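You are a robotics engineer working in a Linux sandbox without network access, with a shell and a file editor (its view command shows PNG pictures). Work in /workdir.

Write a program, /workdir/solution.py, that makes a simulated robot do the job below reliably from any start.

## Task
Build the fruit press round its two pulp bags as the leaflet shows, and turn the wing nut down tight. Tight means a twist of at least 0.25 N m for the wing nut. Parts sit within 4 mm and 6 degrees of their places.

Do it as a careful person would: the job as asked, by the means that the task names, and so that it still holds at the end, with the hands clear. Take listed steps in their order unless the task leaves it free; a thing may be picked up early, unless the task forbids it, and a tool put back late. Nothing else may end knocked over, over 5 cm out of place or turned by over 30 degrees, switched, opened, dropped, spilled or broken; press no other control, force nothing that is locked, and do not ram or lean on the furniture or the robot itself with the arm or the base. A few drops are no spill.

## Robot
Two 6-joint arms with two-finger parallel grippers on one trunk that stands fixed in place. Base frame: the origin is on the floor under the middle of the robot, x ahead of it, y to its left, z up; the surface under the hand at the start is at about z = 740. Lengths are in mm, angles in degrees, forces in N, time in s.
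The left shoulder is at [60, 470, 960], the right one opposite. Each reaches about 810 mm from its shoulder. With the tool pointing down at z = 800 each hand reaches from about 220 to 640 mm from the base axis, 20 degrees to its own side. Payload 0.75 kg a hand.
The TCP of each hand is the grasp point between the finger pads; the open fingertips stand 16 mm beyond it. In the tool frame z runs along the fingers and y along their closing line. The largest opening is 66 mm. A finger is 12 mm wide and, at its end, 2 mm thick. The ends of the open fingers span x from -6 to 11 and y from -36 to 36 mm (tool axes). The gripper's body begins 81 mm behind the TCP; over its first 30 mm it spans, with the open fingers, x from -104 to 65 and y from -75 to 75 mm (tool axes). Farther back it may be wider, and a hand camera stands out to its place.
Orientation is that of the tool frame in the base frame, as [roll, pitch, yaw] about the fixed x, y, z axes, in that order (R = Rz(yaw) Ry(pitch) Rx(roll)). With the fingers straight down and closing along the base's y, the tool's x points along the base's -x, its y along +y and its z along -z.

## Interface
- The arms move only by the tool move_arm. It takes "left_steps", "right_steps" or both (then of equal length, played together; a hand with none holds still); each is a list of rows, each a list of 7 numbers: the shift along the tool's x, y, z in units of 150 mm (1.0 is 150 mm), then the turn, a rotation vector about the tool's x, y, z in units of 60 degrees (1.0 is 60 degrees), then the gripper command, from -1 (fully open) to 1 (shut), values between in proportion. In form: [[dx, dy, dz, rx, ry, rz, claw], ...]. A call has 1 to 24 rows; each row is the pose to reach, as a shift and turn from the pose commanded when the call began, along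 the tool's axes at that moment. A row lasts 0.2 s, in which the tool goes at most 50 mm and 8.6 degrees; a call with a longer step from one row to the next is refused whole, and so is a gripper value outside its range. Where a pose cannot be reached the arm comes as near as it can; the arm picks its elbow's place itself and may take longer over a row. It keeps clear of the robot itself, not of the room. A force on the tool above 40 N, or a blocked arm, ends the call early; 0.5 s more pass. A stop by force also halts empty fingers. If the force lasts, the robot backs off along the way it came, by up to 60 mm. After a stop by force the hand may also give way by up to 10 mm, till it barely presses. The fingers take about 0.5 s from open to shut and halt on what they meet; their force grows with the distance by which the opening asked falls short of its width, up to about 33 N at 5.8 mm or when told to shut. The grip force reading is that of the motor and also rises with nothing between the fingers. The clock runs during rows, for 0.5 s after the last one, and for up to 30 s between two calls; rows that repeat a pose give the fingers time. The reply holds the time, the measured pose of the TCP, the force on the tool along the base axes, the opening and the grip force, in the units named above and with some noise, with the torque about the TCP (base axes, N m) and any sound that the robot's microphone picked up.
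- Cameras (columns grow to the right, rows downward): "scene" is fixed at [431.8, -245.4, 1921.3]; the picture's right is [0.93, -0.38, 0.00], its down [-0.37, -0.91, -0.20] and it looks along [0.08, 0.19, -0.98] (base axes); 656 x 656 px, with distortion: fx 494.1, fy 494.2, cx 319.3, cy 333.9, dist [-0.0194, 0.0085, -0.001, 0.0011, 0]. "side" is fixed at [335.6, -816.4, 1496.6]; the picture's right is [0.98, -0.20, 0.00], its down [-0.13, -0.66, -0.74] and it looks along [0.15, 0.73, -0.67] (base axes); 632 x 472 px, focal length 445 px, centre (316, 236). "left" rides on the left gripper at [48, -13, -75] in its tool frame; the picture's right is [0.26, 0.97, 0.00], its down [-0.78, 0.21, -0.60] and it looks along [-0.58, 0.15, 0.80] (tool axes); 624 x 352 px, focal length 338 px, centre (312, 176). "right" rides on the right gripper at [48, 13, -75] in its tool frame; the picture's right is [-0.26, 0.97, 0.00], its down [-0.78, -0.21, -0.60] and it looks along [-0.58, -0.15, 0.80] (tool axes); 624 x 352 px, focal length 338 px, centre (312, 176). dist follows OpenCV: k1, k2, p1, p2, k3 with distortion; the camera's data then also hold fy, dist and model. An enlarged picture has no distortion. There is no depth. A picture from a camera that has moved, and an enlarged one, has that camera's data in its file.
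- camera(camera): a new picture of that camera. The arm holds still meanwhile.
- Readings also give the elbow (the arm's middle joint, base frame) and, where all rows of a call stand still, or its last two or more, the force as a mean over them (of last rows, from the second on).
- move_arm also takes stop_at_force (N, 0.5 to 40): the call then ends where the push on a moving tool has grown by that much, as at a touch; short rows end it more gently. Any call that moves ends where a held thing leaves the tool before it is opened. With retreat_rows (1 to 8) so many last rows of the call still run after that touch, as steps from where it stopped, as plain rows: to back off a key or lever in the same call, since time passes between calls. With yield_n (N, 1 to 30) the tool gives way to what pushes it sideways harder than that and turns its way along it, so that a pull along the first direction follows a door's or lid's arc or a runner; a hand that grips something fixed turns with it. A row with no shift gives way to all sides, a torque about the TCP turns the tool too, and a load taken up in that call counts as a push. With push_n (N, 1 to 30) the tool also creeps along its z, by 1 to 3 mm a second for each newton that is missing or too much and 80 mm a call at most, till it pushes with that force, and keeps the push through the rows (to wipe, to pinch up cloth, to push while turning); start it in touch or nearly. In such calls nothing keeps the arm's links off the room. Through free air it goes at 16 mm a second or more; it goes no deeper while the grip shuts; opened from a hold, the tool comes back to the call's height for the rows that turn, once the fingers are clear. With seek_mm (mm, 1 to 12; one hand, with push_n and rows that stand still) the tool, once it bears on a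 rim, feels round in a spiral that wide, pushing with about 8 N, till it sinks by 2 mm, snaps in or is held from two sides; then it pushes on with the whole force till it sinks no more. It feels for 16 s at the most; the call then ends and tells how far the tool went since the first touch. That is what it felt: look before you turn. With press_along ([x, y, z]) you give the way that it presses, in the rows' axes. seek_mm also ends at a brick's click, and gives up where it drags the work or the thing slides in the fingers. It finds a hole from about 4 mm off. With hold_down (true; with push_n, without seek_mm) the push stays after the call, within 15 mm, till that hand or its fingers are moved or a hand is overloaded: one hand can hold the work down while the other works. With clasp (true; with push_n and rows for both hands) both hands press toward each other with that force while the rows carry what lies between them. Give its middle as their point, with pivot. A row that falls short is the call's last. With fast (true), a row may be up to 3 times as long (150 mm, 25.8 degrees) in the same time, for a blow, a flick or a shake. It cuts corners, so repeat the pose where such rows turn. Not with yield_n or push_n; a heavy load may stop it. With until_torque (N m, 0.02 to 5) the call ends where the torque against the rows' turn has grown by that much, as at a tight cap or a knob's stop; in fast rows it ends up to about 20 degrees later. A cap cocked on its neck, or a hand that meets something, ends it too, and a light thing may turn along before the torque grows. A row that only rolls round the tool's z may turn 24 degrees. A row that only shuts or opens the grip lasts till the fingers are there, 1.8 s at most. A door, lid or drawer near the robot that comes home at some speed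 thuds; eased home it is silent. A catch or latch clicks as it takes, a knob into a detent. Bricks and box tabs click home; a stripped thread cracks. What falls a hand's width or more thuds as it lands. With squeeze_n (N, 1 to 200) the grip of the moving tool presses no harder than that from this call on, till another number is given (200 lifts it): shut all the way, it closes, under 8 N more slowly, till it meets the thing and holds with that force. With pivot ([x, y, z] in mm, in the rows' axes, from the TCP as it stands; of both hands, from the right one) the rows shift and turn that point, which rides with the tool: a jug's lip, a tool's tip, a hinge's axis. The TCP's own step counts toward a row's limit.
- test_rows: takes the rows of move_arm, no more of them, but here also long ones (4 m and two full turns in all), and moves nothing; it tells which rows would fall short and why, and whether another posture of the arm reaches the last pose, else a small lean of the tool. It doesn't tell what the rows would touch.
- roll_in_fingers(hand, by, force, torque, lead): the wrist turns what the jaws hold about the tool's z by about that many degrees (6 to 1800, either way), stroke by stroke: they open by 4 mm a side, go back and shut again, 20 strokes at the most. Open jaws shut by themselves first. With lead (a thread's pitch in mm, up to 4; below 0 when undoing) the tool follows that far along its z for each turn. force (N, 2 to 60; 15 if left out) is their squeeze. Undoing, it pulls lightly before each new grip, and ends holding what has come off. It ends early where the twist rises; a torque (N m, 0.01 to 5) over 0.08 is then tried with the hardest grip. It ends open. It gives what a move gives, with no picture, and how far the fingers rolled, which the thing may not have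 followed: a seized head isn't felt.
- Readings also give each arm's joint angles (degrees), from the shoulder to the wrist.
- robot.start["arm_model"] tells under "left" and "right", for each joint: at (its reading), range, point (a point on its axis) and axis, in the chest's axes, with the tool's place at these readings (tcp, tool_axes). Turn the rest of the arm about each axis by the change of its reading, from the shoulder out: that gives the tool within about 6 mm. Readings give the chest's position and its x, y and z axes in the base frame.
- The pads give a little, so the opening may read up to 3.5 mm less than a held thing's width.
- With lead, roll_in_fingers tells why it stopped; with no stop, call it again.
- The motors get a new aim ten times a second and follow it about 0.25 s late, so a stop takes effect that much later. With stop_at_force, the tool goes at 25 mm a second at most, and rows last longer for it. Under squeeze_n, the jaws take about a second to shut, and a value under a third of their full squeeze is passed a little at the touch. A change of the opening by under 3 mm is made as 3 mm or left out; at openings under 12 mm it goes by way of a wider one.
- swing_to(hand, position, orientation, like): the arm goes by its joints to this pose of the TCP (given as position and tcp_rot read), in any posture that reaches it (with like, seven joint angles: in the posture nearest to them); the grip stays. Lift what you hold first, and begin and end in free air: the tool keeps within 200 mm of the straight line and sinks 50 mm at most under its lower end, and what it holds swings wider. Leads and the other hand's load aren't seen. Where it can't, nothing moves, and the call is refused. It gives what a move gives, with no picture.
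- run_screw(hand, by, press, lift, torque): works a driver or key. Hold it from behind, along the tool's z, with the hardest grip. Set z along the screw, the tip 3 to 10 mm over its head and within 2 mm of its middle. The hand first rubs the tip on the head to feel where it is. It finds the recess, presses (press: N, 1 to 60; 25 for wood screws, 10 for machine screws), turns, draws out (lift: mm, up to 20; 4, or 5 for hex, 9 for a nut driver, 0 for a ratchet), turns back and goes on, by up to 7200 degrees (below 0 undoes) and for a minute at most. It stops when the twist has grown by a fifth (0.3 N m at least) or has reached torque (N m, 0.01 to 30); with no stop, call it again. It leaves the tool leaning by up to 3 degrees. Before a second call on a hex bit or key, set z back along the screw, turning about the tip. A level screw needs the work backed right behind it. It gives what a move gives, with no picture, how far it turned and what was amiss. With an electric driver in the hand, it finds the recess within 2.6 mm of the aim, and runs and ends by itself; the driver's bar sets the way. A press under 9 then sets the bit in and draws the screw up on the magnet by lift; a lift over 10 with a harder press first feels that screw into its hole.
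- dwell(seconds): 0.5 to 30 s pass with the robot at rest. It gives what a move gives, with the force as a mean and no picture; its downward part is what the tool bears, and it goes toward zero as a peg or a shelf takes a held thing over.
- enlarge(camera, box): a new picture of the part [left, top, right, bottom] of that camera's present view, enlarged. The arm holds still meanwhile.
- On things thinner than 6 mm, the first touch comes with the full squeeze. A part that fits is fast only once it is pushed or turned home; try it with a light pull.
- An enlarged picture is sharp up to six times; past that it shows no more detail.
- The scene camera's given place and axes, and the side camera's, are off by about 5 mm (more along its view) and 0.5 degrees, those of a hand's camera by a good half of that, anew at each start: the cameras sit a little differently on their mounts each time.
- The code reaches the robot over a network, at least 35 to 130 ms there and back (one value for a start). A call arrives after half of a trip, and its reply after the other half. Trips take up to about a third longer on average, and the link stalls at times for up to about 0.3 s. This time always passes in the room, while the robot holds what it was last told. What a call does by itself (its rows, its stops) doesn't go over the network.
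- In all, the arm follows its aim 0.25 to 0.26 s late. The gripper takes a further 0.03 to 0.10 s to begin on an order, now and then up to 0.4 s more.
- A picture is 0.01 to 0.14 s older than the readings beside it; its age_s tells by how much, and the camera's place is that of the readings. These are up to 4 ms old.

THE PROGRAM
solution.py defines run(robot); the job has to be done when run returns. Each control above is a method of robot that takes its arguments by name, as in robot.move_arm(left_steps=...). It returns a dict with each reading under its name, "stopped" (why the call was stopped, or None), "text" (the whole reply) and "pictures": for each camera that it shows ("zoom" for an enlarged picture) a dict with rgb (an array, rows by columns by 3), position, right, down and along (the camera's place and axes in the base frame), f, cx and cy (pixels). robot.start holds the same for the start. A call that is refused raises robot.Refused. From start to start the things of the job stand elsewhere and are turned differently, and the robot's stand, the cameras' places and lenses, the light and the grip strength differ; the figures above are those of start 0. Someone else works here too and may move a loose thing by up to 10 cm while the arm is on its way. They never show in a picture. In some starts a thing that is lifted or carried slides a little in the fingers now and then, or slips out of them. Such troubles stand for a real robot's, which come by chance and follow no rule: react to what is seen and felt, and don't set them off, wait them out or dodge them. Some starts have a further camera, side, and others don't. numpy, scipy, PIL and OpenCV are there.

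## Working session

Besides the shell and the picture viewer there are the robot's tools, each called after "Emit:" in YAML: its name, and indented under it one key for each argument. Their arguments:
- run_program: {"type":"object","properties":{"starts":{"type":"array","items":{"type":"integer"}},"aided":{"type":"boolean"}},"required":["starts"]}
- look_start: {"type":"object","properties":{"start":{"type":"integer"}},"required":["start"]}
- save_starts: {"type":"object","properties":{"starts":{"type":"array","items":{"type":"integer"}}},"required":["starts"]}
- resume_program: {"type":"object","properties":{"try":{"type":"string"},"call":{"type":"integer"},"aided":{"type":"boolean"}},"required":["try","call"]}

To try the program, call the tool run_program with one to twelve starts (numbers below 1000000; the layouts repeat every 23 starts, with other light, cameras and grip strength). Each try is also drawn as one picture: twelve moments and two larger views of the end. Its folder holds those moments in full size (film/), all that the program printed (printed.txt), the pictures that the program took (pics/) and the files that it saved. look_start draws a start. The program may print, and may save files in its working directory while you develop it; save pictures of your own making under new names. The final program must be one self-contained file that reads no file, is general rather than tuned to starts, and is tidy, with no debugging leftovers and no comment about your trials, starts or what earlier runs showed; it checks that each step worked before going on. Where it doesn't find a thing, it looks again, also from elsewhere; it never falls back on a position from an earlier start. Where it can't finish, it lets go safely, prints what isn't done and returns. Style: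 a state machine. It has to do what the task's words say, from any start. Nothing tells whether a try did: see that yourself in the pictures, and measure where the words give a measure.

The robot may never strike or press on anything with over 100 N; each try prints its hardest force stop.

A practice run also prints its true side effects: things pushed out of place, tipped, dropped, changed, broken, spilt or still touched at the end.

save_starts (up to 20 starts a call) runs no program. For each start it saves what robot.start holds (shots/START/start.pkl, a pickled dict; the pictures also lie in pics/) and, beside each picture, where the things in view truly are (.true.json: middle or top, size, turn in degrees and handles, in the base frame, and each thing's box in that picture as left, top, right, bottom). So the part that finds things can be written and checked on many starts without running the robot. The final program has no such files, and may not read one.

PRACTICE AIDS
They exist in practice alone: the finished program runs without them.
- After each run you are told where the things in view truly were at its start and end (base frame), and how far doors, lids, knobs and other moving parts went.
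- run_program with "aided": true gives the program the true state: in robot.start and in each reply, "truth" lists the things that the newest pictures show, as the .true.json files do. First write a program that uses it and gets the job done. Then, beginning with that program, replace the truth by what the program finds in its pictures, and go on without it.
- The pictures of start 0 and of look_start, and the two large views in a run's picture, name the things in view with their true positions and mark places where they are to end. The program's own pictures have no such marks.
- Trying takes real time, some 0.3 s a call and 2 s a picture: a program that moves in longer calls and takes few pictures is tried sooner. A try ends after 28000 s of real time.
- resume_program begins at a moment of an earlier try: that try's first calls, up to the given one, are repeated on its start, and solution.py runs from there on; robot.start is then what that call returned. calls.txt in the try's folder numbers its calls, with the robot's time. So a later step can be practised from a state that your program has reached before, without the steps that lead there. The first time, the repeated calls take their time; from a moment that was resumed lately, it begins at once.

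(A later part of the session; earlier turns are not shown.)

```bash
cd /workdir && cat src/45_arm.py src/80_machine.py
```

```text
# ---------------------------------------------------------------- driving an arm

def read_pose(reply, hand):
    return pose(Rotation.from_euler("xyz", reply[f"{hand}_tcp_rot"], degrees=True).as_matrix(), reply[f"{hand}_position"])


class Slack:
    """How far the soft joints come to rest from their aim: they sag under weight and stick within a band.

    A Kalman filter for each joint follows an offset and the width of that band.
    """
    SAG = np.array([0, 0.135, 0.11, 0.2, 0.1, 0.2])
    SOFTNESS = np.degrees(1 / np.array([65, 120, 150, 20, 60, 15]))
    NOISE = np.array([0.07, 0.14, 0.22, 0.14, 0.2, 0.25])
    DRIFT = np.array([0.0003, 0.002, 0.002, 0.001, 0.001, 0.001])

    def __init__(self, hand):
        self.hand, self.weight = hand, 0.0
        self.state = np.column_stack([np.zeros(6), [0.12, 0.85, 0.35, 0.33, 0.33, 0.2]])
        self.covariance = np.array([spread([sigma, sigma]) for sigma in self.NOISE])

    def carry(self, weight):
        self.covariance[:, 0, 0] += (self.SOFTNESS * [0, 2, 1, 0.3, 0.5, 0.1] * (weight - self.weight)) ** 2
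        self.weight = weight

    def forget(self):
        self.covariance[:, 0, 0] += (3 * self.NOISE) ** 2

    def ways(self, change):
        return np.clip(change / self.NOISE, -1, 1)

    def lag(self, q, change):
        """Reading minus aim, at the end of a change of the joints."""
        own = gravity(self.hand, q)
        sag = self.SAG * own + self.SOFTNESS * (gravity(self.hand, q, self.weight) - own)
        return sag + self.state[:, 0] - self.state[:, 1] * self.ways(change)

    def strain(self, q, force):
        """How far beyond the readings q the joints have to aim to exert a force (base frame)."""
        return self.SOFTNESS * np.degrees((force[..., None, :] @ jacobian(self.hand, q)[..., :3, :])[..., 0, :]) / 1000

    def learn(self, aim, q, change, travel):
        self.covariance[:, 0, 0] += np.minimum(self.DRIFT * travel, self.NOISE) ** 2 + (0.25 * self.NOISE) ** 2
        row = np.column_stack([np.ones(6), -self.ways(change)])
        gain = (self.covariance @ row[..., None])[..., 0]
        variance = (gain * row).sum(1) + self.NOISE ** 2
        moved = np.abs(change) > self.NOISE
        self.state += gain * (moved * (q - aim - self.lag(q, change)) / variance)[:, None]
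        self.covariance -= gain[:, :, None] * gain[:, None] * (moved / variance)[:, None, None]


class Arm:
    """One arm with its gripper and camera. What it holds is load, a Part whose pose is in the tool frame."""

    def __init__(self, robot, hand):
        self.robot, self.hand = robot, hand
        self.aim = read_pose(robot.start, hand)
        self.calibration = Calibration(hand, inv(self.aim) @ camera_pose(robot.start["pictures"][hand]))
        self.slack, self.claw, self.load, self.width, self.push = Slack(hand), -1.0, None, 0.0, 0 * Z
        self.sample = View.of(robot.start["pictures"][hand], np.eye(4))
        self.read(robot.start)

    def read(self, reply):
        rough = np.delete(reply[f"{self.hand}_joint angles"], 2)
        self.q = joints_near(self.hand, rough, read_pose(reply, self.hand))
        self.opening = reply[f"{self.hand}_opening"]

    @property
    def tool(self):
        return self.calibration.tool(self.q)

    @property
    def shoulder(self):
        return self.calibration.frames(self.q)[0][:3, 3]

    @property
    def parked(self):
        return np.abs(joints_near(self.hand, self.q, self.aim) - PARKED).max() < 5

    @property
    def held(self):
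        """The load where it is in the world."""
        return Part(self.load.kind, self.tool @ self.load.pose)

    def hold(self, load):
        self.load = load
        self.slack.carry(load.kind.weight if load else 0.0)

    def solids(self, q=None, opening=None):
        """The arm's bodies, without its load."""
        frames = self.calibration.frames(self.q if q is None else q)
        hand = finger_solids(self.opening if opening is None else opening) + HAND_SOLID
        return hand.at(frames[6]) + FOREARM_SOLID.at(frames[2]) + UPPER_ARM_SOLID.at(frames[1])

    def room(self, q, obstacles, most=30.0):
        """How far the hand, its load and the forearm are from the obstacles at the readings q."""
        frames = self.calibration.frames(q)
        points = [hand_points(frames[6], self.opening), apply(frames[2], FOREARM_BALLS[:, :3])]
        radii = [HAND_BALLS[:, 3], FOREARM_BALLS[:, 3]]
        if self.load:
            points.append(apply(frames[6] @ self.load.pose, self.load.kind.dots))
            radii.append(np.zeros(len(self.load.kind.dots)))
        return obstacles.gap(np.concatenate(points, -2), np.concatenate(radii), most).min(-1)

    def joints(self, T, near):
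        """The readings for a tool pose, in the wrist posture of the readings near."""
        both = self.calibration.joints(T)
        apart = np.nan_to_num(np.abs(both - near).max(-1), nan=np.inf)
        if apart.min() > 90:
            raise OutOfReach(f"a pose is out of the {self.hand} arm's reach")
        return both[apart.argmin()]

    def follow(self, tools, near):
        """The readings for a row of tool poses, beginning near the readings given."""
        return list(itertools.accumulate(tools, lambda q, T: self.joints(T, q), initial=near))[1:]

    def swing(self, *stops):
        """Goes through the readings stops by the joints. Tool poses alone would not bend the wrist over to its other side."""
        aims = [joints_near(self.hand, self.q, self.aim)]
        for before, q in zip([self.q, *stops], stops):
            aim, last = q - self.slack.lag(q, q - before), aims[-1]
            if last[4] * aim[4] < 0:
                parts = (last[4] - np.sign(last[4]) * np.array([14, -14])) / (last[4] - aim[4])
                near, far = last + np.outer(parts.clip(0, 1), aim - last)
                self.play(forward(self.hand, np.vstack([aims, self.leg(last, near)])[1:]))
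                if not self.aim_joints(far):
                    self.play(forward(self.hand, self.leg(near, far)))
                aims = [far]
            aims += [*self.leg(aims[-1], aim), aim]
        self.play(forward(self.hand, np.array(aims[1:])))
        if (np.abs(self.q - stops[-1]) > [25, 12, 12, 12, 12, 25]).any():
            self.aim_afresh(self.q)
            raise Trouble(f"the {self.hand} arm did not get where it was sent")

    def leg(self, start, end):
        """Joint angles from start to end, in steps that a row can make; an outstretched arm goes more slowly."""
        q = np.linspace(start, end, 41)
        way = forward(self.hand, q)
        shifts, turns = np.linalg.norm(twist(inv(way[:-1]) @ way[1:]).reshape(-1, 2, 3), axis=2).T
        rows = np.maximum(shifts / np.interp(q[1:, 2], (40, 70), (18, 46)), turns / 8).clip(np.abs(q[1] - q[0]).max() / 12)
        rows = np.append(0, rows.cumsum())
        parts = np.interp(np.linspace(0, rows[-1], int(rows[-1]) + 2)[1:], rows, np.linspace(0, 1, 41))
        return start + np.outer(parts, end - start)

    def aim_joints(self, q):
        """Aims the joints at q outright, whereas rows tell only changes of the tool's pose; False if it is refused."""
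        T = forward(self.hand, q)
        try:
            reply = self.robot.swing_to(hand=self.hand, position=T[:3, 3].tolist(), like=np.insert(q, 2, 0).tolist(),
                                        orientation=Rotation.from_matrix(T[:3, :3]).as_euler("xyz", degrees=True).tolist())
        except self.robot.Refused:
            return False
        self.conclude(reply, T)
        return True

    def aim_afresh(self, q):
        """Makes sure that the robot aims where it is thought to, with the arm at the readings q."""
        self.slack.forget()
        self.aim_joints(q - self.slack.SAG * gravity(self.hand, q))

    def conclude(self, reply, aim):
        """Takes in the reply to a move; after a stop the arm aims at where it is."""
        self.read(reply)
        self.aim = forward(self.hand, self.q) if reply["stopped"] else aim
        if reply["stopped"]:
            raise Stopped(f"the {self.hand} arm stopped: {reply['stopped']}")

    def play(self, aims, **options):
        """Sends the tool through aims (base frame), one for each row."""
        rows = int(max(np.linalg.norm(twist(inv(self.aim) @ aims[0]).reshape(2, 3), axis=1) / [48, 8.3])) + 1
        aims = np.vstack([between(self.aim, aims[0], np.arange(1, rows + 1) / rows), aims[1:]])
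        for some in np.split(aims, range(24, len(aims), 24)):
            steps = np.c_[twist(inv(self.aim) @ some) / [150, 150, 150, 60, 60, 60], np.full(len(some), self.claw)]
            self.conclude(self.robot.move_arm(**{f"{self.hand}_steps": steps.tolist()}, **options), some[-1])

    def glide(self, *tools, pace=14.0, spin=4.0, free=True, forces=None, **options):
        """Moves the tool on straight lines through world poses, by up to pace mm and spin degrees a row.
        Free: it touches nothing. forces: what it is to exert at each of the poses."""
        path, changes, pushes, here = [self.q], [], [self.push], self.tool
        for T, force in zip(tools, np.broadcast_to(0.0 if forces is None else forces, (len(tools), 3))):
            step, first = twist(inv(here) @ T), len(path) - 1
            count = int((np.linalg.norm([step[:3], step[3:], force - pushes[-1]], axis=1) / [pace, spin, 2.5]).max()) + 1
            pushes += list(np.linspace(pushes[-1], force, count + 1)[1:])
            for stop in between(here, T, np.arange(1, count + 1) / count):
                path.append(self.joints(stop, path[-1]))
                changes.append(path[-1] - path[max(first, len(path) - 1 - int(20 / pace + 1))])
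            here = T
        q = np.array(path[1:])
        aims = q - self.slack.lag(q, np.array(changes)) + self.slack.strain(q, pushes[1:] @ self.calibration.base[:3, :3])
        self.push = 0 * Z
        self.play(forward(self.hand, np.vstack([aims, aims[-1]])), **options)
        self.push = pushes[-1]
        if free and forces is None:
            if np.linalg.norm(self.miss(here, PAD)) > 20:
                self.play(forward(self.hand, aims[::-1]))
                raise Trouble(f"the {self.hand} arm has run into something")
            self.slack.learn(aims[-1], self.q, changes[-1], np.abs(path[-1] - path[0]).sum())

    def miss(self, T, point):
        """Where a point (tool frame) is, from where it would be with the tool at T."""
        return (self.tool - T)[:3] @ np.append(point, 1)

    def settle(self, T, point, tolerance, tries=4, height=0.4):
        """Aims at T again until a point (tool frame) is near enough; height tells how much its height counts."""
        for _ in range(tries):
            if np.linalg.norm(self.miss(T, point) * [1, 1, height]) < tolerance:
                break
            self.glide(T)

    def lower(self, T, point):
        """Lowers the tool to T, pushing a little where it stays high; tells whether a point (tool frame) got there."""
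        push = 0.0
        for _ in range(3):
            self.glide(shift(-push * Z) @ T, pace=7, free=False)
            miss = self.miss(T, point)
            if not 2.5 < miss[2] < 9:
                break
            push += min(miss[2], 5)
        return miss[2] < 3.5 and np.hypot(*miss[:2]) < 7

    def set_jaws(self, opening):
        claw, aims = float(np.clip(1 - 2 * opening / FULL_OPENING, -1, 1)), np.array([self.aim] * 2)
        if claw != self.claw or abs(opening - self.opening) > 3:
            self.claw = claw
            try:
                self.play(aims, squeeze_n=200)
            except Stopped:
                self.play(aims)

    def sight(self, tool, opening, part, cover):
        """How many stretches of a part's edges the camera would see with the tool at a pose."""
        self.sample.T, self.sample.cover = tool @ self.calibration.mount, finger_solids(opening).grown(2).at(tool)
        return self.sample.shown(part.edges, cover + part.core).sum()

    def picture(self, cover=Solids()):
        """A view from the hand's camera, placed by the calibration."""
        picture = self.robot.camera(camera=self.hand)["pictures"][self.hand]
        self.q = joints_near(self.hand, self.q, camera_pose(picture) @ inv(self.calibration.given_mount))
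        view = View.of(picture, np.eye(4))
        view.q, view.opening, view.others = self.q, self.opening, cover
        return self.place(view)

    def place(self, view):
        """Gives one of this arm's views the pose that the calibration expects."""
        view.T, view.doubt = self.calibration.expect(view.q)
        view.cover = finger_solids(view.opening).grown(2).at(self.calibration.tool(view.q)) + view.others
        return view

    def calibrate(self, view, built, cover=Solids()):
        """Learns from the fixed things in one of this arm's views; tells whether it showed them clearly."""
        fit = locate_camera(self.place(view), built, cover)
        if fit:
            self.calibration.learn(view.q, view.T, fit.information)
            view.cover = finger_solids(view.opening).grown(2).at(view.T @ inv(self.calibration.mount)) + view.others
        return fit is not None


# ---------------------------------------------------------------- the state machine

class State(enum.Enum):
    (START, SURVEY, CHOOSE, NUDGE, PICK, EXAMINE, CARRY, HAND_OVER, PUT, LAY_DOWN, CHECK, ADJUST, CRANK, TIGHTEN,
     RECOVER, FINISH, END) = range(17)


class Builder:
    """Works through the leaflet. Each state is a method that returns the next state."""
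    # How many setbacks it takes for one part, and in all, before it gives up.
    PATIENCE, ENDURANCE = 15, 60

    def __init__(self, robot):
        self.cell, self.jobs, self.tight = Cell(robot), list(LEAFLET), False
        self.plan = self.values = self.placed = self.sought = self.troubled = None
        self.surveys = self.passes = self.adjustments = self.twists = 0
        self.mishaps = self.misses = self.setbacks = self.all_setbacks = 0
        self.failures, self.nudges, self.flaws = [], [], []

    @property
    def job(self):
        return self.jobs[0].at(self.cell.press)

    @property
    def holder(self):
        return next((arm for arm in self.cell.arms if arm.load), None)

    def run(self, state=State.START):
        while state is not State.END:
            try:
                state = getattr(self, state.name.lower())()
            except (Trouble, self.cell.robot.Refused, ArithmeticError, LookupError, ValueError, cv2.error) as trouble:
                print(f"{state.name}: {trouble}")
                self.troubled, state = state, self.set_back(State.RECOVER)

    def set_back(self, state):
        """Counts a setback; gives the state, or FINISH if there have been too many."""
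        self.setbacks, self.all_setbacks = self.setbacks + 1, self.all_setbacks + 1
        return state if self.setbacks < self.PATIENCE and self.all_setbacks < self.ENDURANCE else State.FINISH

    def start(self):
        self.cell.find_press()
        return State.SURVEY

    def survey(self):
        """Looks round the part with which something went otherwise than planned; if it is not there, all over the bench."""
        sought, self.sought = self.sought, None
        self.surveys += 1
        self.cell.survey(30 * heading(137 * self.surveys) * (self.surveys > 1), sought)
        return State.SURVEY if sought and self.cell.lacks(sought.kind) else State.CHOOSE

    def rate_grasps(self):
        self.values = {arm: self.job.values(arm, self.cell.obstacles()) for arm in self.cell.arms}

    def plan_for(self, parts):
        """A Taking of one of the parts; a Nudge instead if there is none, or only a doubtful one."""
        task = self.cell.arms, parts, self.job, self.values, self.cell.obstacles, self.failures
        taking, stuck = plan_taking(*task), self.misses % 3 == 2
        doubtful = taking and taking.skew > 20 and self.job.kind.weight < LIGHT and len(self.nudges) % 4 < 3
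        nudge = plan_nudging(*task, self.nudges) if not taking or stuck or doubtful else None
        return nudge if nudge and (not taking or stuck or nudge.final or taking.score < 3) else taking

    def choose(self):
        """Plans to take a part for the next place, or to move one so that it can be taken.
        One that lies on the press goes first; if it is stuck in the place itself, it has to stay."""
        cell, job = self.cell, self.job
        parts = [part for part in cell.loose if part.kind is job.kind]
        if not parts:
            raise Trouble(f"no {job.kind.name} is in view")
        self.rate_grasps()
        on_press = [part for part in parts if np.hypot(*part.middle[:2]) < 100 and part.middle[2] > 800]
        for some in filter(None, (on_press, parts)):
            self.plan = self.plan_for(some)
            if self.plan:
                return State.NUDGE if isinstance(self.plan, Nudge) else State.PICK
            for part in on_press:
                if np.linalg.norm(part.middle - job.middle) < 15:
                    cell.loose.remove(part)
                    self.flaws.append(f"set a {part.kind.name} right")
                    return self.build_in(part)
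        raise Trouble(f"no {job.kind.name} can be taken")

    def attempt(self, skill):
        """Carries out the plan for a loose part; if that fails, the part has to be found anew."""
        part, tool = self.plan.part, self.plan.tool
        self.sought = part
        try:
            return skill(self.cell, self.plan)
        except Trouble:
            self.failures.append(tool)
            self.misses, part.quality = self.misses + 1, 0.0
            raise

    def nudge(self):
        self.nudges.append(self.plan)
        self.attempt(nudge_part)
        self.misses = 0
        return self.set_back(State.SURVEY)

    def pick(self):
        self.passes = self.mishaps = self.adjustments = 0
        return State.CARRY if self.attempt(pick) else State.EXAMINE

    def examine(self):
        """Finds out how the load sits now. The hoop would swivel if it were held out sideways."""
        arm = self.holder
        if arm.load.kind is not HOOP:
            examine(self.cell, arm)
        elif not look_in_hand(self.cell, arm) or abs(arm.opening - HOOP_WALL) > 2.2:
            return State.LAY_DOWN
        return State.CARRY

    def carry(self):
        """Plans to put the load in its place, else to pass it to the other hand, else to lay it down."""
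        arm, other, obstacles = self.holder, self.cell.other(self.holder), self.cell.obstacles()
        self.placed = self.sought = None
        if self.mishaps >= 3:
            return State.LAY_DOWN
        hold = arm, arm.load, arm.width
        putting, passing = plan_putting(*hold, self.job, obstacles), None
        poor = not self.passes and putting and putting.score < self.values[other].max() - PASSING - 2
        if poor or (not putting and self.passes < 4):
            passing = plan_passing(*hold, other, self.values[other], obstacles)
        if not putting and not passing and self.passes < 3 and arm.load.kind.weight < LIGHT:
            passing = plan_lending(*hold, other, self.values[arm], obstacles)
        self.plan = passing or putting
        return State.HAND_OVER if passing else State.PUT if putting else State.LAY_DOWN

    def hand_over(self):
        as_planned = hand_over(self.cell, self.holder, *self.plan)
        self.passes += 1
        return State.CARRY if as_planned else State.EXAMINE

    def put(self):
        self.cell.travel(self.holder, self.plan.way_in.q[-1], self.plan.sweep)
        self.placed = Part(self.job.kind, self.plan.goal)
        put(self.cell, self.holder, self.job, self.plan, self.placed)
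        return State.CHECK

    def lay_down(self):
        self.sought = lay_down(self.cell, self.holder)
        return self.set_back(State.SURVEY)

    def check(self):
        """Measures the part that was just put; it may need shifting, or taking out again."""
        cell, seen = self.cell, inspect(self.cell, self.placed)
        level, height = misfit(seen, self.placed.pose)
        if seen.quality > CLEAR_FIT and seen.kind in SHIFTABLE and WELL < level < 3 and height < 1 and self.adjustments < 3:
            self.plan = plan_adjusting(cell.arms, seen, self.placed.pose, cell.obstacles())
            if self.plan:
                return State.ADJUST
        self.placed = None
        if seen.quality < CLEAR_FIT:
            raise Trouble(f"the {seen.kind.name} is not in its place")
        if max(level, height) < 1:
            return self.build_in(seen)
        print(f"CHECK: the {seen.kind.name} does not sit right")
        cell.loose.append(seen)
        return self.set_back(State.CHOOSE)

    def adjust(self):
        self.adjustments += 1
        self.cell.loose.append(self.plan.part)
        try:
            adjust(self.cell, self.plan, self.placed.pose)
        finally:
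            self.cell.loose.remove(self.plan.part)
        return State.CHECK

    def build_in(self, part):
        self.cell.built.append(part)
        self.jobs.pop(0)
        self.setbacks, self.misses, self.nudges = 0, 0, []
        return State.CHOOSE if self.jobs else State.CRANK

    def crank(self):
        if thread_left(self.cell) > STROKE:
            crank_nut(self.cell)
        return State.TIGHTEN

    def tighten(self):
        """The nut is tight when, at the end of its thread, it holds out against jaws that bear on its wings."""
        turned, went, resisted = twist_nut(self.cell)
        self.twists += 1
        self.tight = turned - went > ON_WINGS + (0 if resisted else 10) and thread_left(self.cell) < 1
        if self.tight:
            return State.FINISH
        return State.CRANK if went > 8 and self.twists < 40 else self.set_back(State.CRANK)

    def recover(self):
        """Frees the hands, and finds out what they hold."""
        cell = self.cell
        self.mishaps += 1
        reply = cell.robot.dwell(seconds=0.5)
        for arm in cell.arms:
            arm.read(reply)
            if arm.opening < 4:
                arm.hold(None)
        for arm in sorted(cell.arms, key=lambda arm: arm.load is not None):
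            other = cell.other(arm)
            near = other.solids() + bodies(filter(None, (other.load and other.held, not self.holder and self.placed)))
            if not arm.load and arm.claw == 1 and arm.opening > 4:
                arm.set_jaws(arm.opening + 2 * STAND_OFF)
            if arm.room(arm.q, cell.obstacles() + GROUND + near) < 15:
                back_off(cell, arm, [Z] if arm.load else backward(arm.tool), near)
        if self.holder:
            return State.CARRY if self.troubled is State.EXAMINE else State.EXAMINE
        if not self.jobs:
            self.jobs, self.placed = LEAFLET[-1:], cell.built.pop()
        if self.setbacks % 4 == 3:
            self.sought = None
        return State.START if cell.scene is None else State.CHECK if self.placed else State.SURVEY

    def finish(self):
        """Lets go, clears the hands, and tells what is left to do."""
        steps = [functools.partial(lay_down, self.cell, self.holder)] * (self.holder is not None)
        for step in steps + [functools.partial(self.cell.park, arm) for arm in self.cell.arms]:
            try:
                step()
            except (Trouble, self.cell.robot.Refused) as trouble:
                print(f"FINISH: {trouble}")
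        left = self.flaws + [f"fit the {job.kind.name}" for job in self.jobs] + ["tighten the wing nut"] * (not self.tight)
        print("Not done: " + ", ".join(left) if left else "The press is built and the wing nut is tight.")
        return State.END


def run(robot):
    Builder(robot).run()
```

```bash
cd /workdir && cat src/35_finder.py src/60_cell.py
```

```text
# ---------------------------------------------------------------- finding the parts

def on_bench(points):
    return (points[..., 0] > -262) & (points[..., 0] < 300) & (np.abs(points[..., 1]) < 560)


def grounded(part):
    """The part resting on the ground, if it seems to float just above it."""
    points = apply(part.pose, part.kind.dots)
    gap = (points[:, 2] - np.where(MAT_COLUMN.distance(points) < -5, MAT, TABLE)).min()
    return Part(part.kind, shift(-gap * (0 < gap < 5) * Z) @ part.pose, part.quality)


def fit_part(kind, T, views, cover, sigmas=(3, 3, 3, 5, 5, 4), coarse=(4, 3, 2), count=200):
    views = [view for view in views if view.inside(view.project(T[:3, 3]), -60)]
    fit = Fit(kind.edges, T, views, shift(T[:3, 3]), spread(sigmas), cover, kind.core)
    return fit.solve(coarse, count=count, keep=2)


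def tinted(part, views, cover):
    """The share of a part's faces that show its colour."""
    points, normals = apply(part.pose, part.kind.points), part.kind.normals @ part.pose[:3, :3].T
    cover, matches = cover + part.solids.grown(-1), [[False]]
    for view in views:
        good = ((unit(view.eye - points) * normals).sum(1) > 0.3) & view.inside(view.project(points))
        good[good] = ~(view.cover + cover).hide(points[good], view.eye)
        matches.append(part.kind.matches(view, points[good]))
    return np.concatenate(matches).mean()


class Finder:
    """Explains the edges in an overhead view and some close views by parts, one after the other."""
    SURE, LIKELY = 0.58, 0.46

    def __init__(self, top, views, built):
        self.top, self.views, self.parts = top, [top, *views], []
        self.built, self.solids, self.doubtful = bodies(built), Solids(), []
        self.claimed = [np.zeros(view.size[::-1], np.uint8) for view in self.views]
        self.claim(BENCH_EDGES + OTHER_EDGES, self.built)
        for part in built:
            self.accept(part)

    def claim(self, edges, cover):
        for view, mask in zip(self.views, self.claimed):
            shown = edges[view.shown(edges, (RACK_SOLID + cover).grown(-1))]
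            ends = view.project(shown.points[:, None] + shown.halves[:, None] * [[1], [-1]])
            cv2.polylines(mask, ends.round().astype(np.int32), False, 1, 3)

    def accept(self, part):
        self.parts.append(part)
        self.solids += part.solids
        self.claim(part.edges, self.solids)

    def lacking(self, kind):
        return kind.count - sum(part.kind is kind for part in self.parts)

    def oddness(self, kind, poses):
        """By how many mm a part would sink into the ground, float, or lean out over what it rests on."""
        points = apply(poses, kind.outline)
        gaps = (BENCH + self.solids).distance(points, 30)
        lowest = np.maximum(gaps.min(-1, keepdims=True), 0)
        reach = np.where((gaps < lowest + 6)[..., None], (points - poses[..., None, :3, 3]) @ AROUND[::2].T, -60).max(-2)
        return (np.maximum(-GROUND.distance(points, 0).min(-1) - 1, 0) + 0.5 * np.maximum(lowest[..., 0] - 1, 0)
                + 0.7 * np.maximum(-reach.min(-1) - 4, 0))

    def guesses(self, kind, most):
        """Likely poses of a kind of part among the edges that nothing explains yet, the best first."""
        views = [view.without(mask) for view, mask in zip(self.views, self.claimed)]
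        top, random = views[0], np.random.default_rng(most)
        edges = kind.edges[random.permutation(len(kind.edges))[:70]]
        results = []
        for order, rest in enumerate(kind.rests):
            alike = (angle_between(kind.twins[:, :3, :3] @ rest[2, :3], rest[2, :3]) < 1).sum()
            poses = turn(Z, np.arange(0, 360 / alike, 7.5)) @ rest
            if rest[2, 3] > MAT + 55:
                found = top.scan(kind.edges, poses, 300, level=1, tile=64)
                scatter, heights, tries = [2, 2, 0, 1.5, 1.5, 9], [0, -12], 4 * most
            else:
                found = top.scan(kind.edges, poses, 300)
                scatter, heights, tries = [1.5, 1.5, 0, 7, 7, 3], [0, -12, 0, -5, 10, -12, -3, 24, 5, 16], most
            plausible = (T for T in found[on_bench(found[:, :3, 3])]
                         if kind.matches(top, apply(T, kind.points[::6])).mean() > 0.3
                         and self.solids.hide(apply(T, kind.points[::6]), top.eye).mean() < 0.7)
            for T in itertools.islice(plausible, tries):
                ray = (top.eye - T[:3, 3]) / (top.eye - T[:3, 3])[2]
                change = random.normal(size=(120, 6)) * scatter * (random.random((120, 6)) < 0.45)
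                change[:10] = 0
                change[:, :3] += np.outer(np.resize(heights, 120), ray)
                trials = shift(T[:3, 3]) @ motion(change) @ pose(T[:3, :3])
                support, count = np.sum([view.rate(edges, trials, 3, True) for view in views
                                         if view is top or view.sees(T[:3, 3], self.parts[0].solids)], axis=0)
                score = support / (count + 15) - 0.012 * self.oddness(kind, trials) - 0.01 * order
                results.append((score.max(), trials[score.argmax()]))
        return [T for _, T in sorted(results, key=lambda result: -result[0])]

    def judge(self, part):
        """How well a part explains edges that nothing else does; zero if it cannot be there."""
        cover = RACK_SOLID + self.solids
        if ((GROUND + self.solids).distance(part.points, 0).clip(-6, -2).mean() < -2.25
                or (RACK_SOLID.distance(part.points, 0) < -3).mean() > 0.3 or tinted(part, self.views, cover) < 0.55):
            return 0.0
        edges, support, count = part.edges, 0.0, 5.0 + len(self.views) / 1.5
        for view, mask in zip(self.views, self.claimed):
            shown = edges[view.shown(edges, cover + part.core)]
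            if len(shown):
                u, v = view.project(shown.points).round().astype(int).T
                weight = 1 - 0.9 * mask[v, u]
                support, count = support + weight @ view.probe(shown, 0.7)[2], count + weight.sum()
        return support / count / part.kind.contrast - 0.01 * self.oddness(part.kind, part.pose)

    def witnesses(self, part):
        """How many of the close views have a part in sight."""
        return sum(view.sees(part.middle, self.built) for view in self.views[1:])

    def unmoved(self, part, cover):
        """Whether the overhead view agrees with a part as it lay before."""
        shown = part.edges[self.top.shown(part.edges, RACK_SOLID + self.built + cover + part.core)]
        return len(shown) < 10 or self.top.probe(shown, 1.5)[2].mean() > 0.5

    def consider(self, kind, T, *scope):
        """Fits a part from a rough pose, and accepts it or keeps it in mind."""
        part = Part(kind, fit_part(kind, T, self.views, RACK_SOLID + self.solids, *scope).pose)
        part.quality = self.judge(part)
        sure = part.quality > self.SURE and self.witnesses(part) > 0
        (self.accept if sure else self.doubtful.append)(part)
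        return sure

    def seek(self, kind, most, patience):
        for T in self.guesses(kind, most):
            if not self.lacking(kind) or patience <= 0:
                break
            if self.solids.grown(3).hide(apply(T, kind.points[::4]), self.top.eye).mean() < 0.75:
                patience -= not self.consider(kind, T)

    def find(self, hints):
        """All the loose parts that show. Hints are parts as they lay before; for those that the close views
        do not show, the overhead view has to do."""
        first = len(self.parts)
        for part in sorted(hints, key=lambda part: -part.quality):
            if self.lacking(part.kind):
                if part.quality and self.witnesses(part) < 2 and self.unmoved(part, bodies(set(hints) - {part})):
                    self.accept(part)
                else:
                    self.consider(part.kind, part.pose, (1.5, 1.5, 1, 1.5, 1.5, 2))
        for most, kind in itertools.product((6, 12, 24), KINDS):
            if self.lacking(kind):
                self.seek(kind, most + 2 * self.lacking(kind), most // 2 + self.lacking(kind))
                for part in sorted(self.doubtful, key=lambda part: (part.kind is not kind, -part.quality))[:3]:
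                    if part.kind is kind and self.lacking(kind) and most > 6:
                        self.doubtful.remove(part)
                        self.consider(kind, part.pose, (7, 7, 7, 11, 11, 9), (7, 5, 3, 2), 720)
        while self.doubtful:
            for part in self.doubtful:
                part.quality = self.judge(part) if self.lacking(part.kind) else 0
            self.doubtful = sorted((part for part in self.doubtful if part.quality > self.LIKELY),
                                   key=lambda part: part.quality)
            if self.doubtful:
                self.accept(self.doubtful.pop())
        return [grounded(part) for part in self.parts[first:]]


# ---------------------------------------------------------------- the bench as the robot knows it

# Where the left camera looks at the bench from, and at what (base frame); the right one mirrors it.
LOOKOUTS = np.array([
    [(400, 170, 1090), (540, 20, 800)], [(500, 270, 1050), (540, 50, 790)], [(300, 120, 1030), (470, 40, 780)],
    [(400, 290, 1050), (370, 100, 755)], [(330, 260, 1050), (400, 420, 755)], [(470, 330, 1050), (610, 450, 755)],
    [(540, 400, 1030), (630, 220, 755)]], float)
UNKNOWN = Solids.box((-300, 400), (-620, 620), (TABLE, 890))
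CLEAR_FIT = 0.5


class Cell:
    """The two arms, the scene camera, and the parts that lie loose or are built in, the base first."""

    def __init__(self, robot):
        self.robot, self.arms = robot, [Arm(robot, hand) for hand in HANDS]
        self.loose, self.built, self.stands = [], [Part(BASE, np.eye(4))], RACK_SOLID
        self.scene = self.close_up = None

    @property
    def press(self):
        return self.built[0].pose

    @property
    def cover(self):
        return RACK_SOLID + bodies(self.built)

    def other(self, arm):
        return self.arms[arm is self.arms[0]]

    def obstacles(self, but=None):
        return self.stands + bodies(part for part in self.loose + self.built if part is not but)

    # Moving

    def go(self, arm, q, extra=Solids()):
        """Swings an arm to the readings q, clear of everything; tells whether there was a way."""
        other = self.other(arm)
        extra = extra + other.solids() + (other.held.solids if other.load else Solids())
        stops = route(arm, q, self.obstacles() + GROUND + extra)
        if stops:
            arm.swing(*stops)
        return stops is not None

    def park(self, arm, extra=Solids()):
        if not arm.parked and not self.go(arm, PARKED, extra):
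            raise Trouble(f"the {arm.hand} arm has no way back")

    def travel(self, arm, q, later=(), extra=Solids()):
        """Swings an arm to the readings q; parks the other if it is in the way of this or of later postures."""
        other = self.other(arm)
        if arm.room(np.array([q, *later]), other.solids()).min() < 25 or not self.go(arm, q, extra):
            self.park(other, extra)
            if not self.go(arm, q, extra):
                raise Trouble(f"the {arm.hand} arm finds no way to its work")

    # Looking

    def zoom(self, point, half, cover=Solids()):
        """An enlarged view from the scene camera that reaches half mm to each side of a point."""
        whole = self.robot.start["pictures"]["scene"]
        local = apply(inv(self.scene), point[None])[0] / [1, 1, whole["f"]]
        half, size = half / local[2], np.array(whole["rgb"].shape[1::-1])
        middle = np.clip(local[:2] / local[2] + (whole["cx"], whole["cy"]), half, size - half)
        picture = self.robot.enlarge(camera="scene", box=[*map(float, middle - half), *map(float, middle + half)])
        view = View.of(picture["pictures"]["zoom"], self.scene, cover)
        view.doubt = spread([0.6, 0.6, 1.5, 0.03, 0.03, 0.1])
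        return view

    def find_press(self):
        """Clears the view and sets up the world frame."""
        for arm in self.arms:
            arm.swing(PARKED)
        height, width = self.robot.start["pictures"]["scene"]["rgb"].shape[:2]
        picture = self.robot.enlarge(camera="scene", box=[0, 0, width, height])["pictures"]["zoom"]
        base = find_kit(picture)
        self.scene, self.stands = base @ camera_pose(picture), RACK_SOLID + FURNITURE + TRUNK.at(base)
        for arm in self.arms:
            arm.calibration.base = base

    def overhead(self):
        tiles = [self.zoom(np.array([x, y, MAT]), 205) for y in (-420, -140, 140, 420) for x in (-130, 120)]
        top = View.overhead(tiles, (-300, 290), (-640, 640))
        before, top.doubt = top.T, spread([12, 12, 8, 0.5, 0.5, 0.6])
        if not locate_camera(top, self.built):
            raise Trouble("the scene camera does not show the press clearly")
        self.scene = top.T @ inv(before) @ self.scene
        return top

    def press_zoom(self, cover):
        """An enlarged view of the press. The first places that view for good; later ones follow the press
        if it has been pushed."""
        view = self.zoom(890 * Z, 140, cover)
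        if not self.close_up:
            locate_camera(view, self.built)
            self.close_up = view.T, view.doubt
        view.T, view.doubt = self.close_up[0], np.zeros((6, 6))
        for sigma, coarse in ((1.5, (3, 2)), (18, (16, 10, 6, 3, 2))):
            fit = Fit(BASE.edges, self.press, [view], self.press, spread([sigma, sigma, 0.01, 0.01, 0.01, sigma / 2]),
                      bodies(self.built[1:]), BASE.core).solve(coarse, count=240, keep=2)
            if fit.count < 40 or fit.quality > 0.7:
                break
        if fit.count >= 40 and fit.quality > 0.7 and np.linalg.norm(fit.d) > 0.7:
            push = fit.pose @ inv(self.press)
            for part in self.built:
                part.pose = push @ part.pose
        view.doubt = self.close_up[1]
        return view

    def look_round(self, arm, lookouts):
        """Views of the bench from near some lookouts; each calibrates the arm further."""
        views, missed = [], []
        near = np.array(list(itertools.product((0, -35, -70), (0, 35, -35), (0, -30))), float)
        for eye, target in lookouts:
            q = viewpoint(arm, eye + near, target, lambda place: -np.linalg.norm(place - eye) / 25, self.obstacles() + UNKNOWN)
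            if q is not None and self.go(arm, q, UNKNOWN):
                arm.glide(arm.calibration.tool(q) @ shift(4 * Z))
                views.append(arm.picture())
                missed += [views[-1]] * (not arm.calibrate(views[-1], self.built))
        self.park(arm, UNKNOWN)
        for view in missed:
            arm.calibrate(view, self.built)
        if len(arm.calibration.sightings) < 3:
            raise Trouble(f"the {arm.hand} camera does not show the press clearly")
        return views

    def survey(self, offset, sought=None):
        """Finds the loose parts anew, all over the bench or round where a sought part was; offset shifts the lookouts."""
        for arm in self.arms:
            self.park(arm)
            arm.aim_afresh(PARKED)
        if self.close_up:
            self.press_zoom(Solids())
        top = self.overhead()
        if not self.close_up:
            self.press_zoom(Solids())
        lookouts = np.array([apply(arm.calibration.base, (LOOKOUTS + [offset, 0 * offset]) * [1, SIDE[arm.hand], 1])
                             for arm in self.arms])
        wanted = np.ones(lookouts.shape[:2], bool)
        if sought:
            self.loose += [sought] * (sought not in self.loose)
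            eyes, targets, spot = lookouts[:, :, 0], lookouts[:, :, 1], sought.middle
            cost = angle_between(targets - eyes, spot - eyes) + np.linalg.norm(spot - eyes, axis=2) / 10
            wanted = cost <= np.sort(cost, None)[3]
            targets += (spot - targets) * 0.6
        views = [view for arm, some, chosen in zip(self.arms, lookouts, wanted) for view in self.look_round(arm, some[chosen])]
        self.loose = Finder(top, views, self.built).find(self.loose)

    def lacks(self, kind):
        return sum(part.kind is kind for part in self.loose + self.built) < kind.count

    def watch(self, arm, points, cover, keep_off, extra=Solids()):
        """Brings an arm's camera to where it sees most of some points, well clear of keep_off."""
        target, elevations = points.mean(0), np.radians([25, 40, 55, 70])
        ways = (AROUND[:, None] * np.cos(elevations)[:, None] + np.outer(np.sin(elevations), Z)).reshape(-1, 3)

        def worth(eye):
            return (12 * (1 - cover.hide(points, eye).mean()) - np.linalg.norm(eye - target) / 40
                    - 4 * abs(unit(eye - target)[2] - 0.7))

        q = viewpoint(arm, target + np.vstack([200 * ways, 260 * ways, 330 * ways]), target, worth,
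                      self.obstacles() + keep_off + extra, 1.5)
        if q is not None:
            arm.set_jaws(FULL_OPENING)
            if self.go(arm, q, extra):
                arm.glide(arm.calibration.tool(q) @ shift(3 * Z))

    def press_views(self, load=Solids()):
        """Views of the press from all cameras that face it, placed by the fixed things in them."""
        views = [self.press_zoom(Solids.union(arm.solids() for arm in self.arms).grown(2) + load)]
        views[0].cover = Solids.union(arm.solids() for arm in self.arms).grown(2)
        for arm in self.arms:
            camera = arm.tool @ arm.calibration.mount
            if angle_between(camera[:3, 2], 900 * Z - camera[:3, 3]) < 75 and not arm.parked:
                views.append(arm.picture(self.other(arm).solids()))
                arm.calibrate(views[-1], self.built, load)
        return views

    def measure(self, part, views, frame, sigmas, wide, cover, others=()):
        """The part as the views show it. Beforehand it is known to within sigmas along a frame's axes;
        if it does not show there, it is sought at some other poses and within wide."""
        def fit(start, scatter, coarse, count):
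            fit = Fit(part.kind.edges, start, views, frame, spread(scatter), cover, part.kind.core).solve(coarse, count=count)
            return Part(part.kind, fit.pose, fit.quality / part.kind.contrast)

        best = fit(part.pose, sigmas, (4, 3, 2), 240)
        for search in [*((T, sigmas, (4, 3, 2), 240) for T in others), (part.pose, wide, (10, 6, 4, 3, 2), 960)]:
            if best.quality < 0.68:
                seen = fit(*search)
                best = seen if seen.quality > best.quality + (0.09 if best.quality > CLEAR_FIT else 0.03) else best
        return best
```

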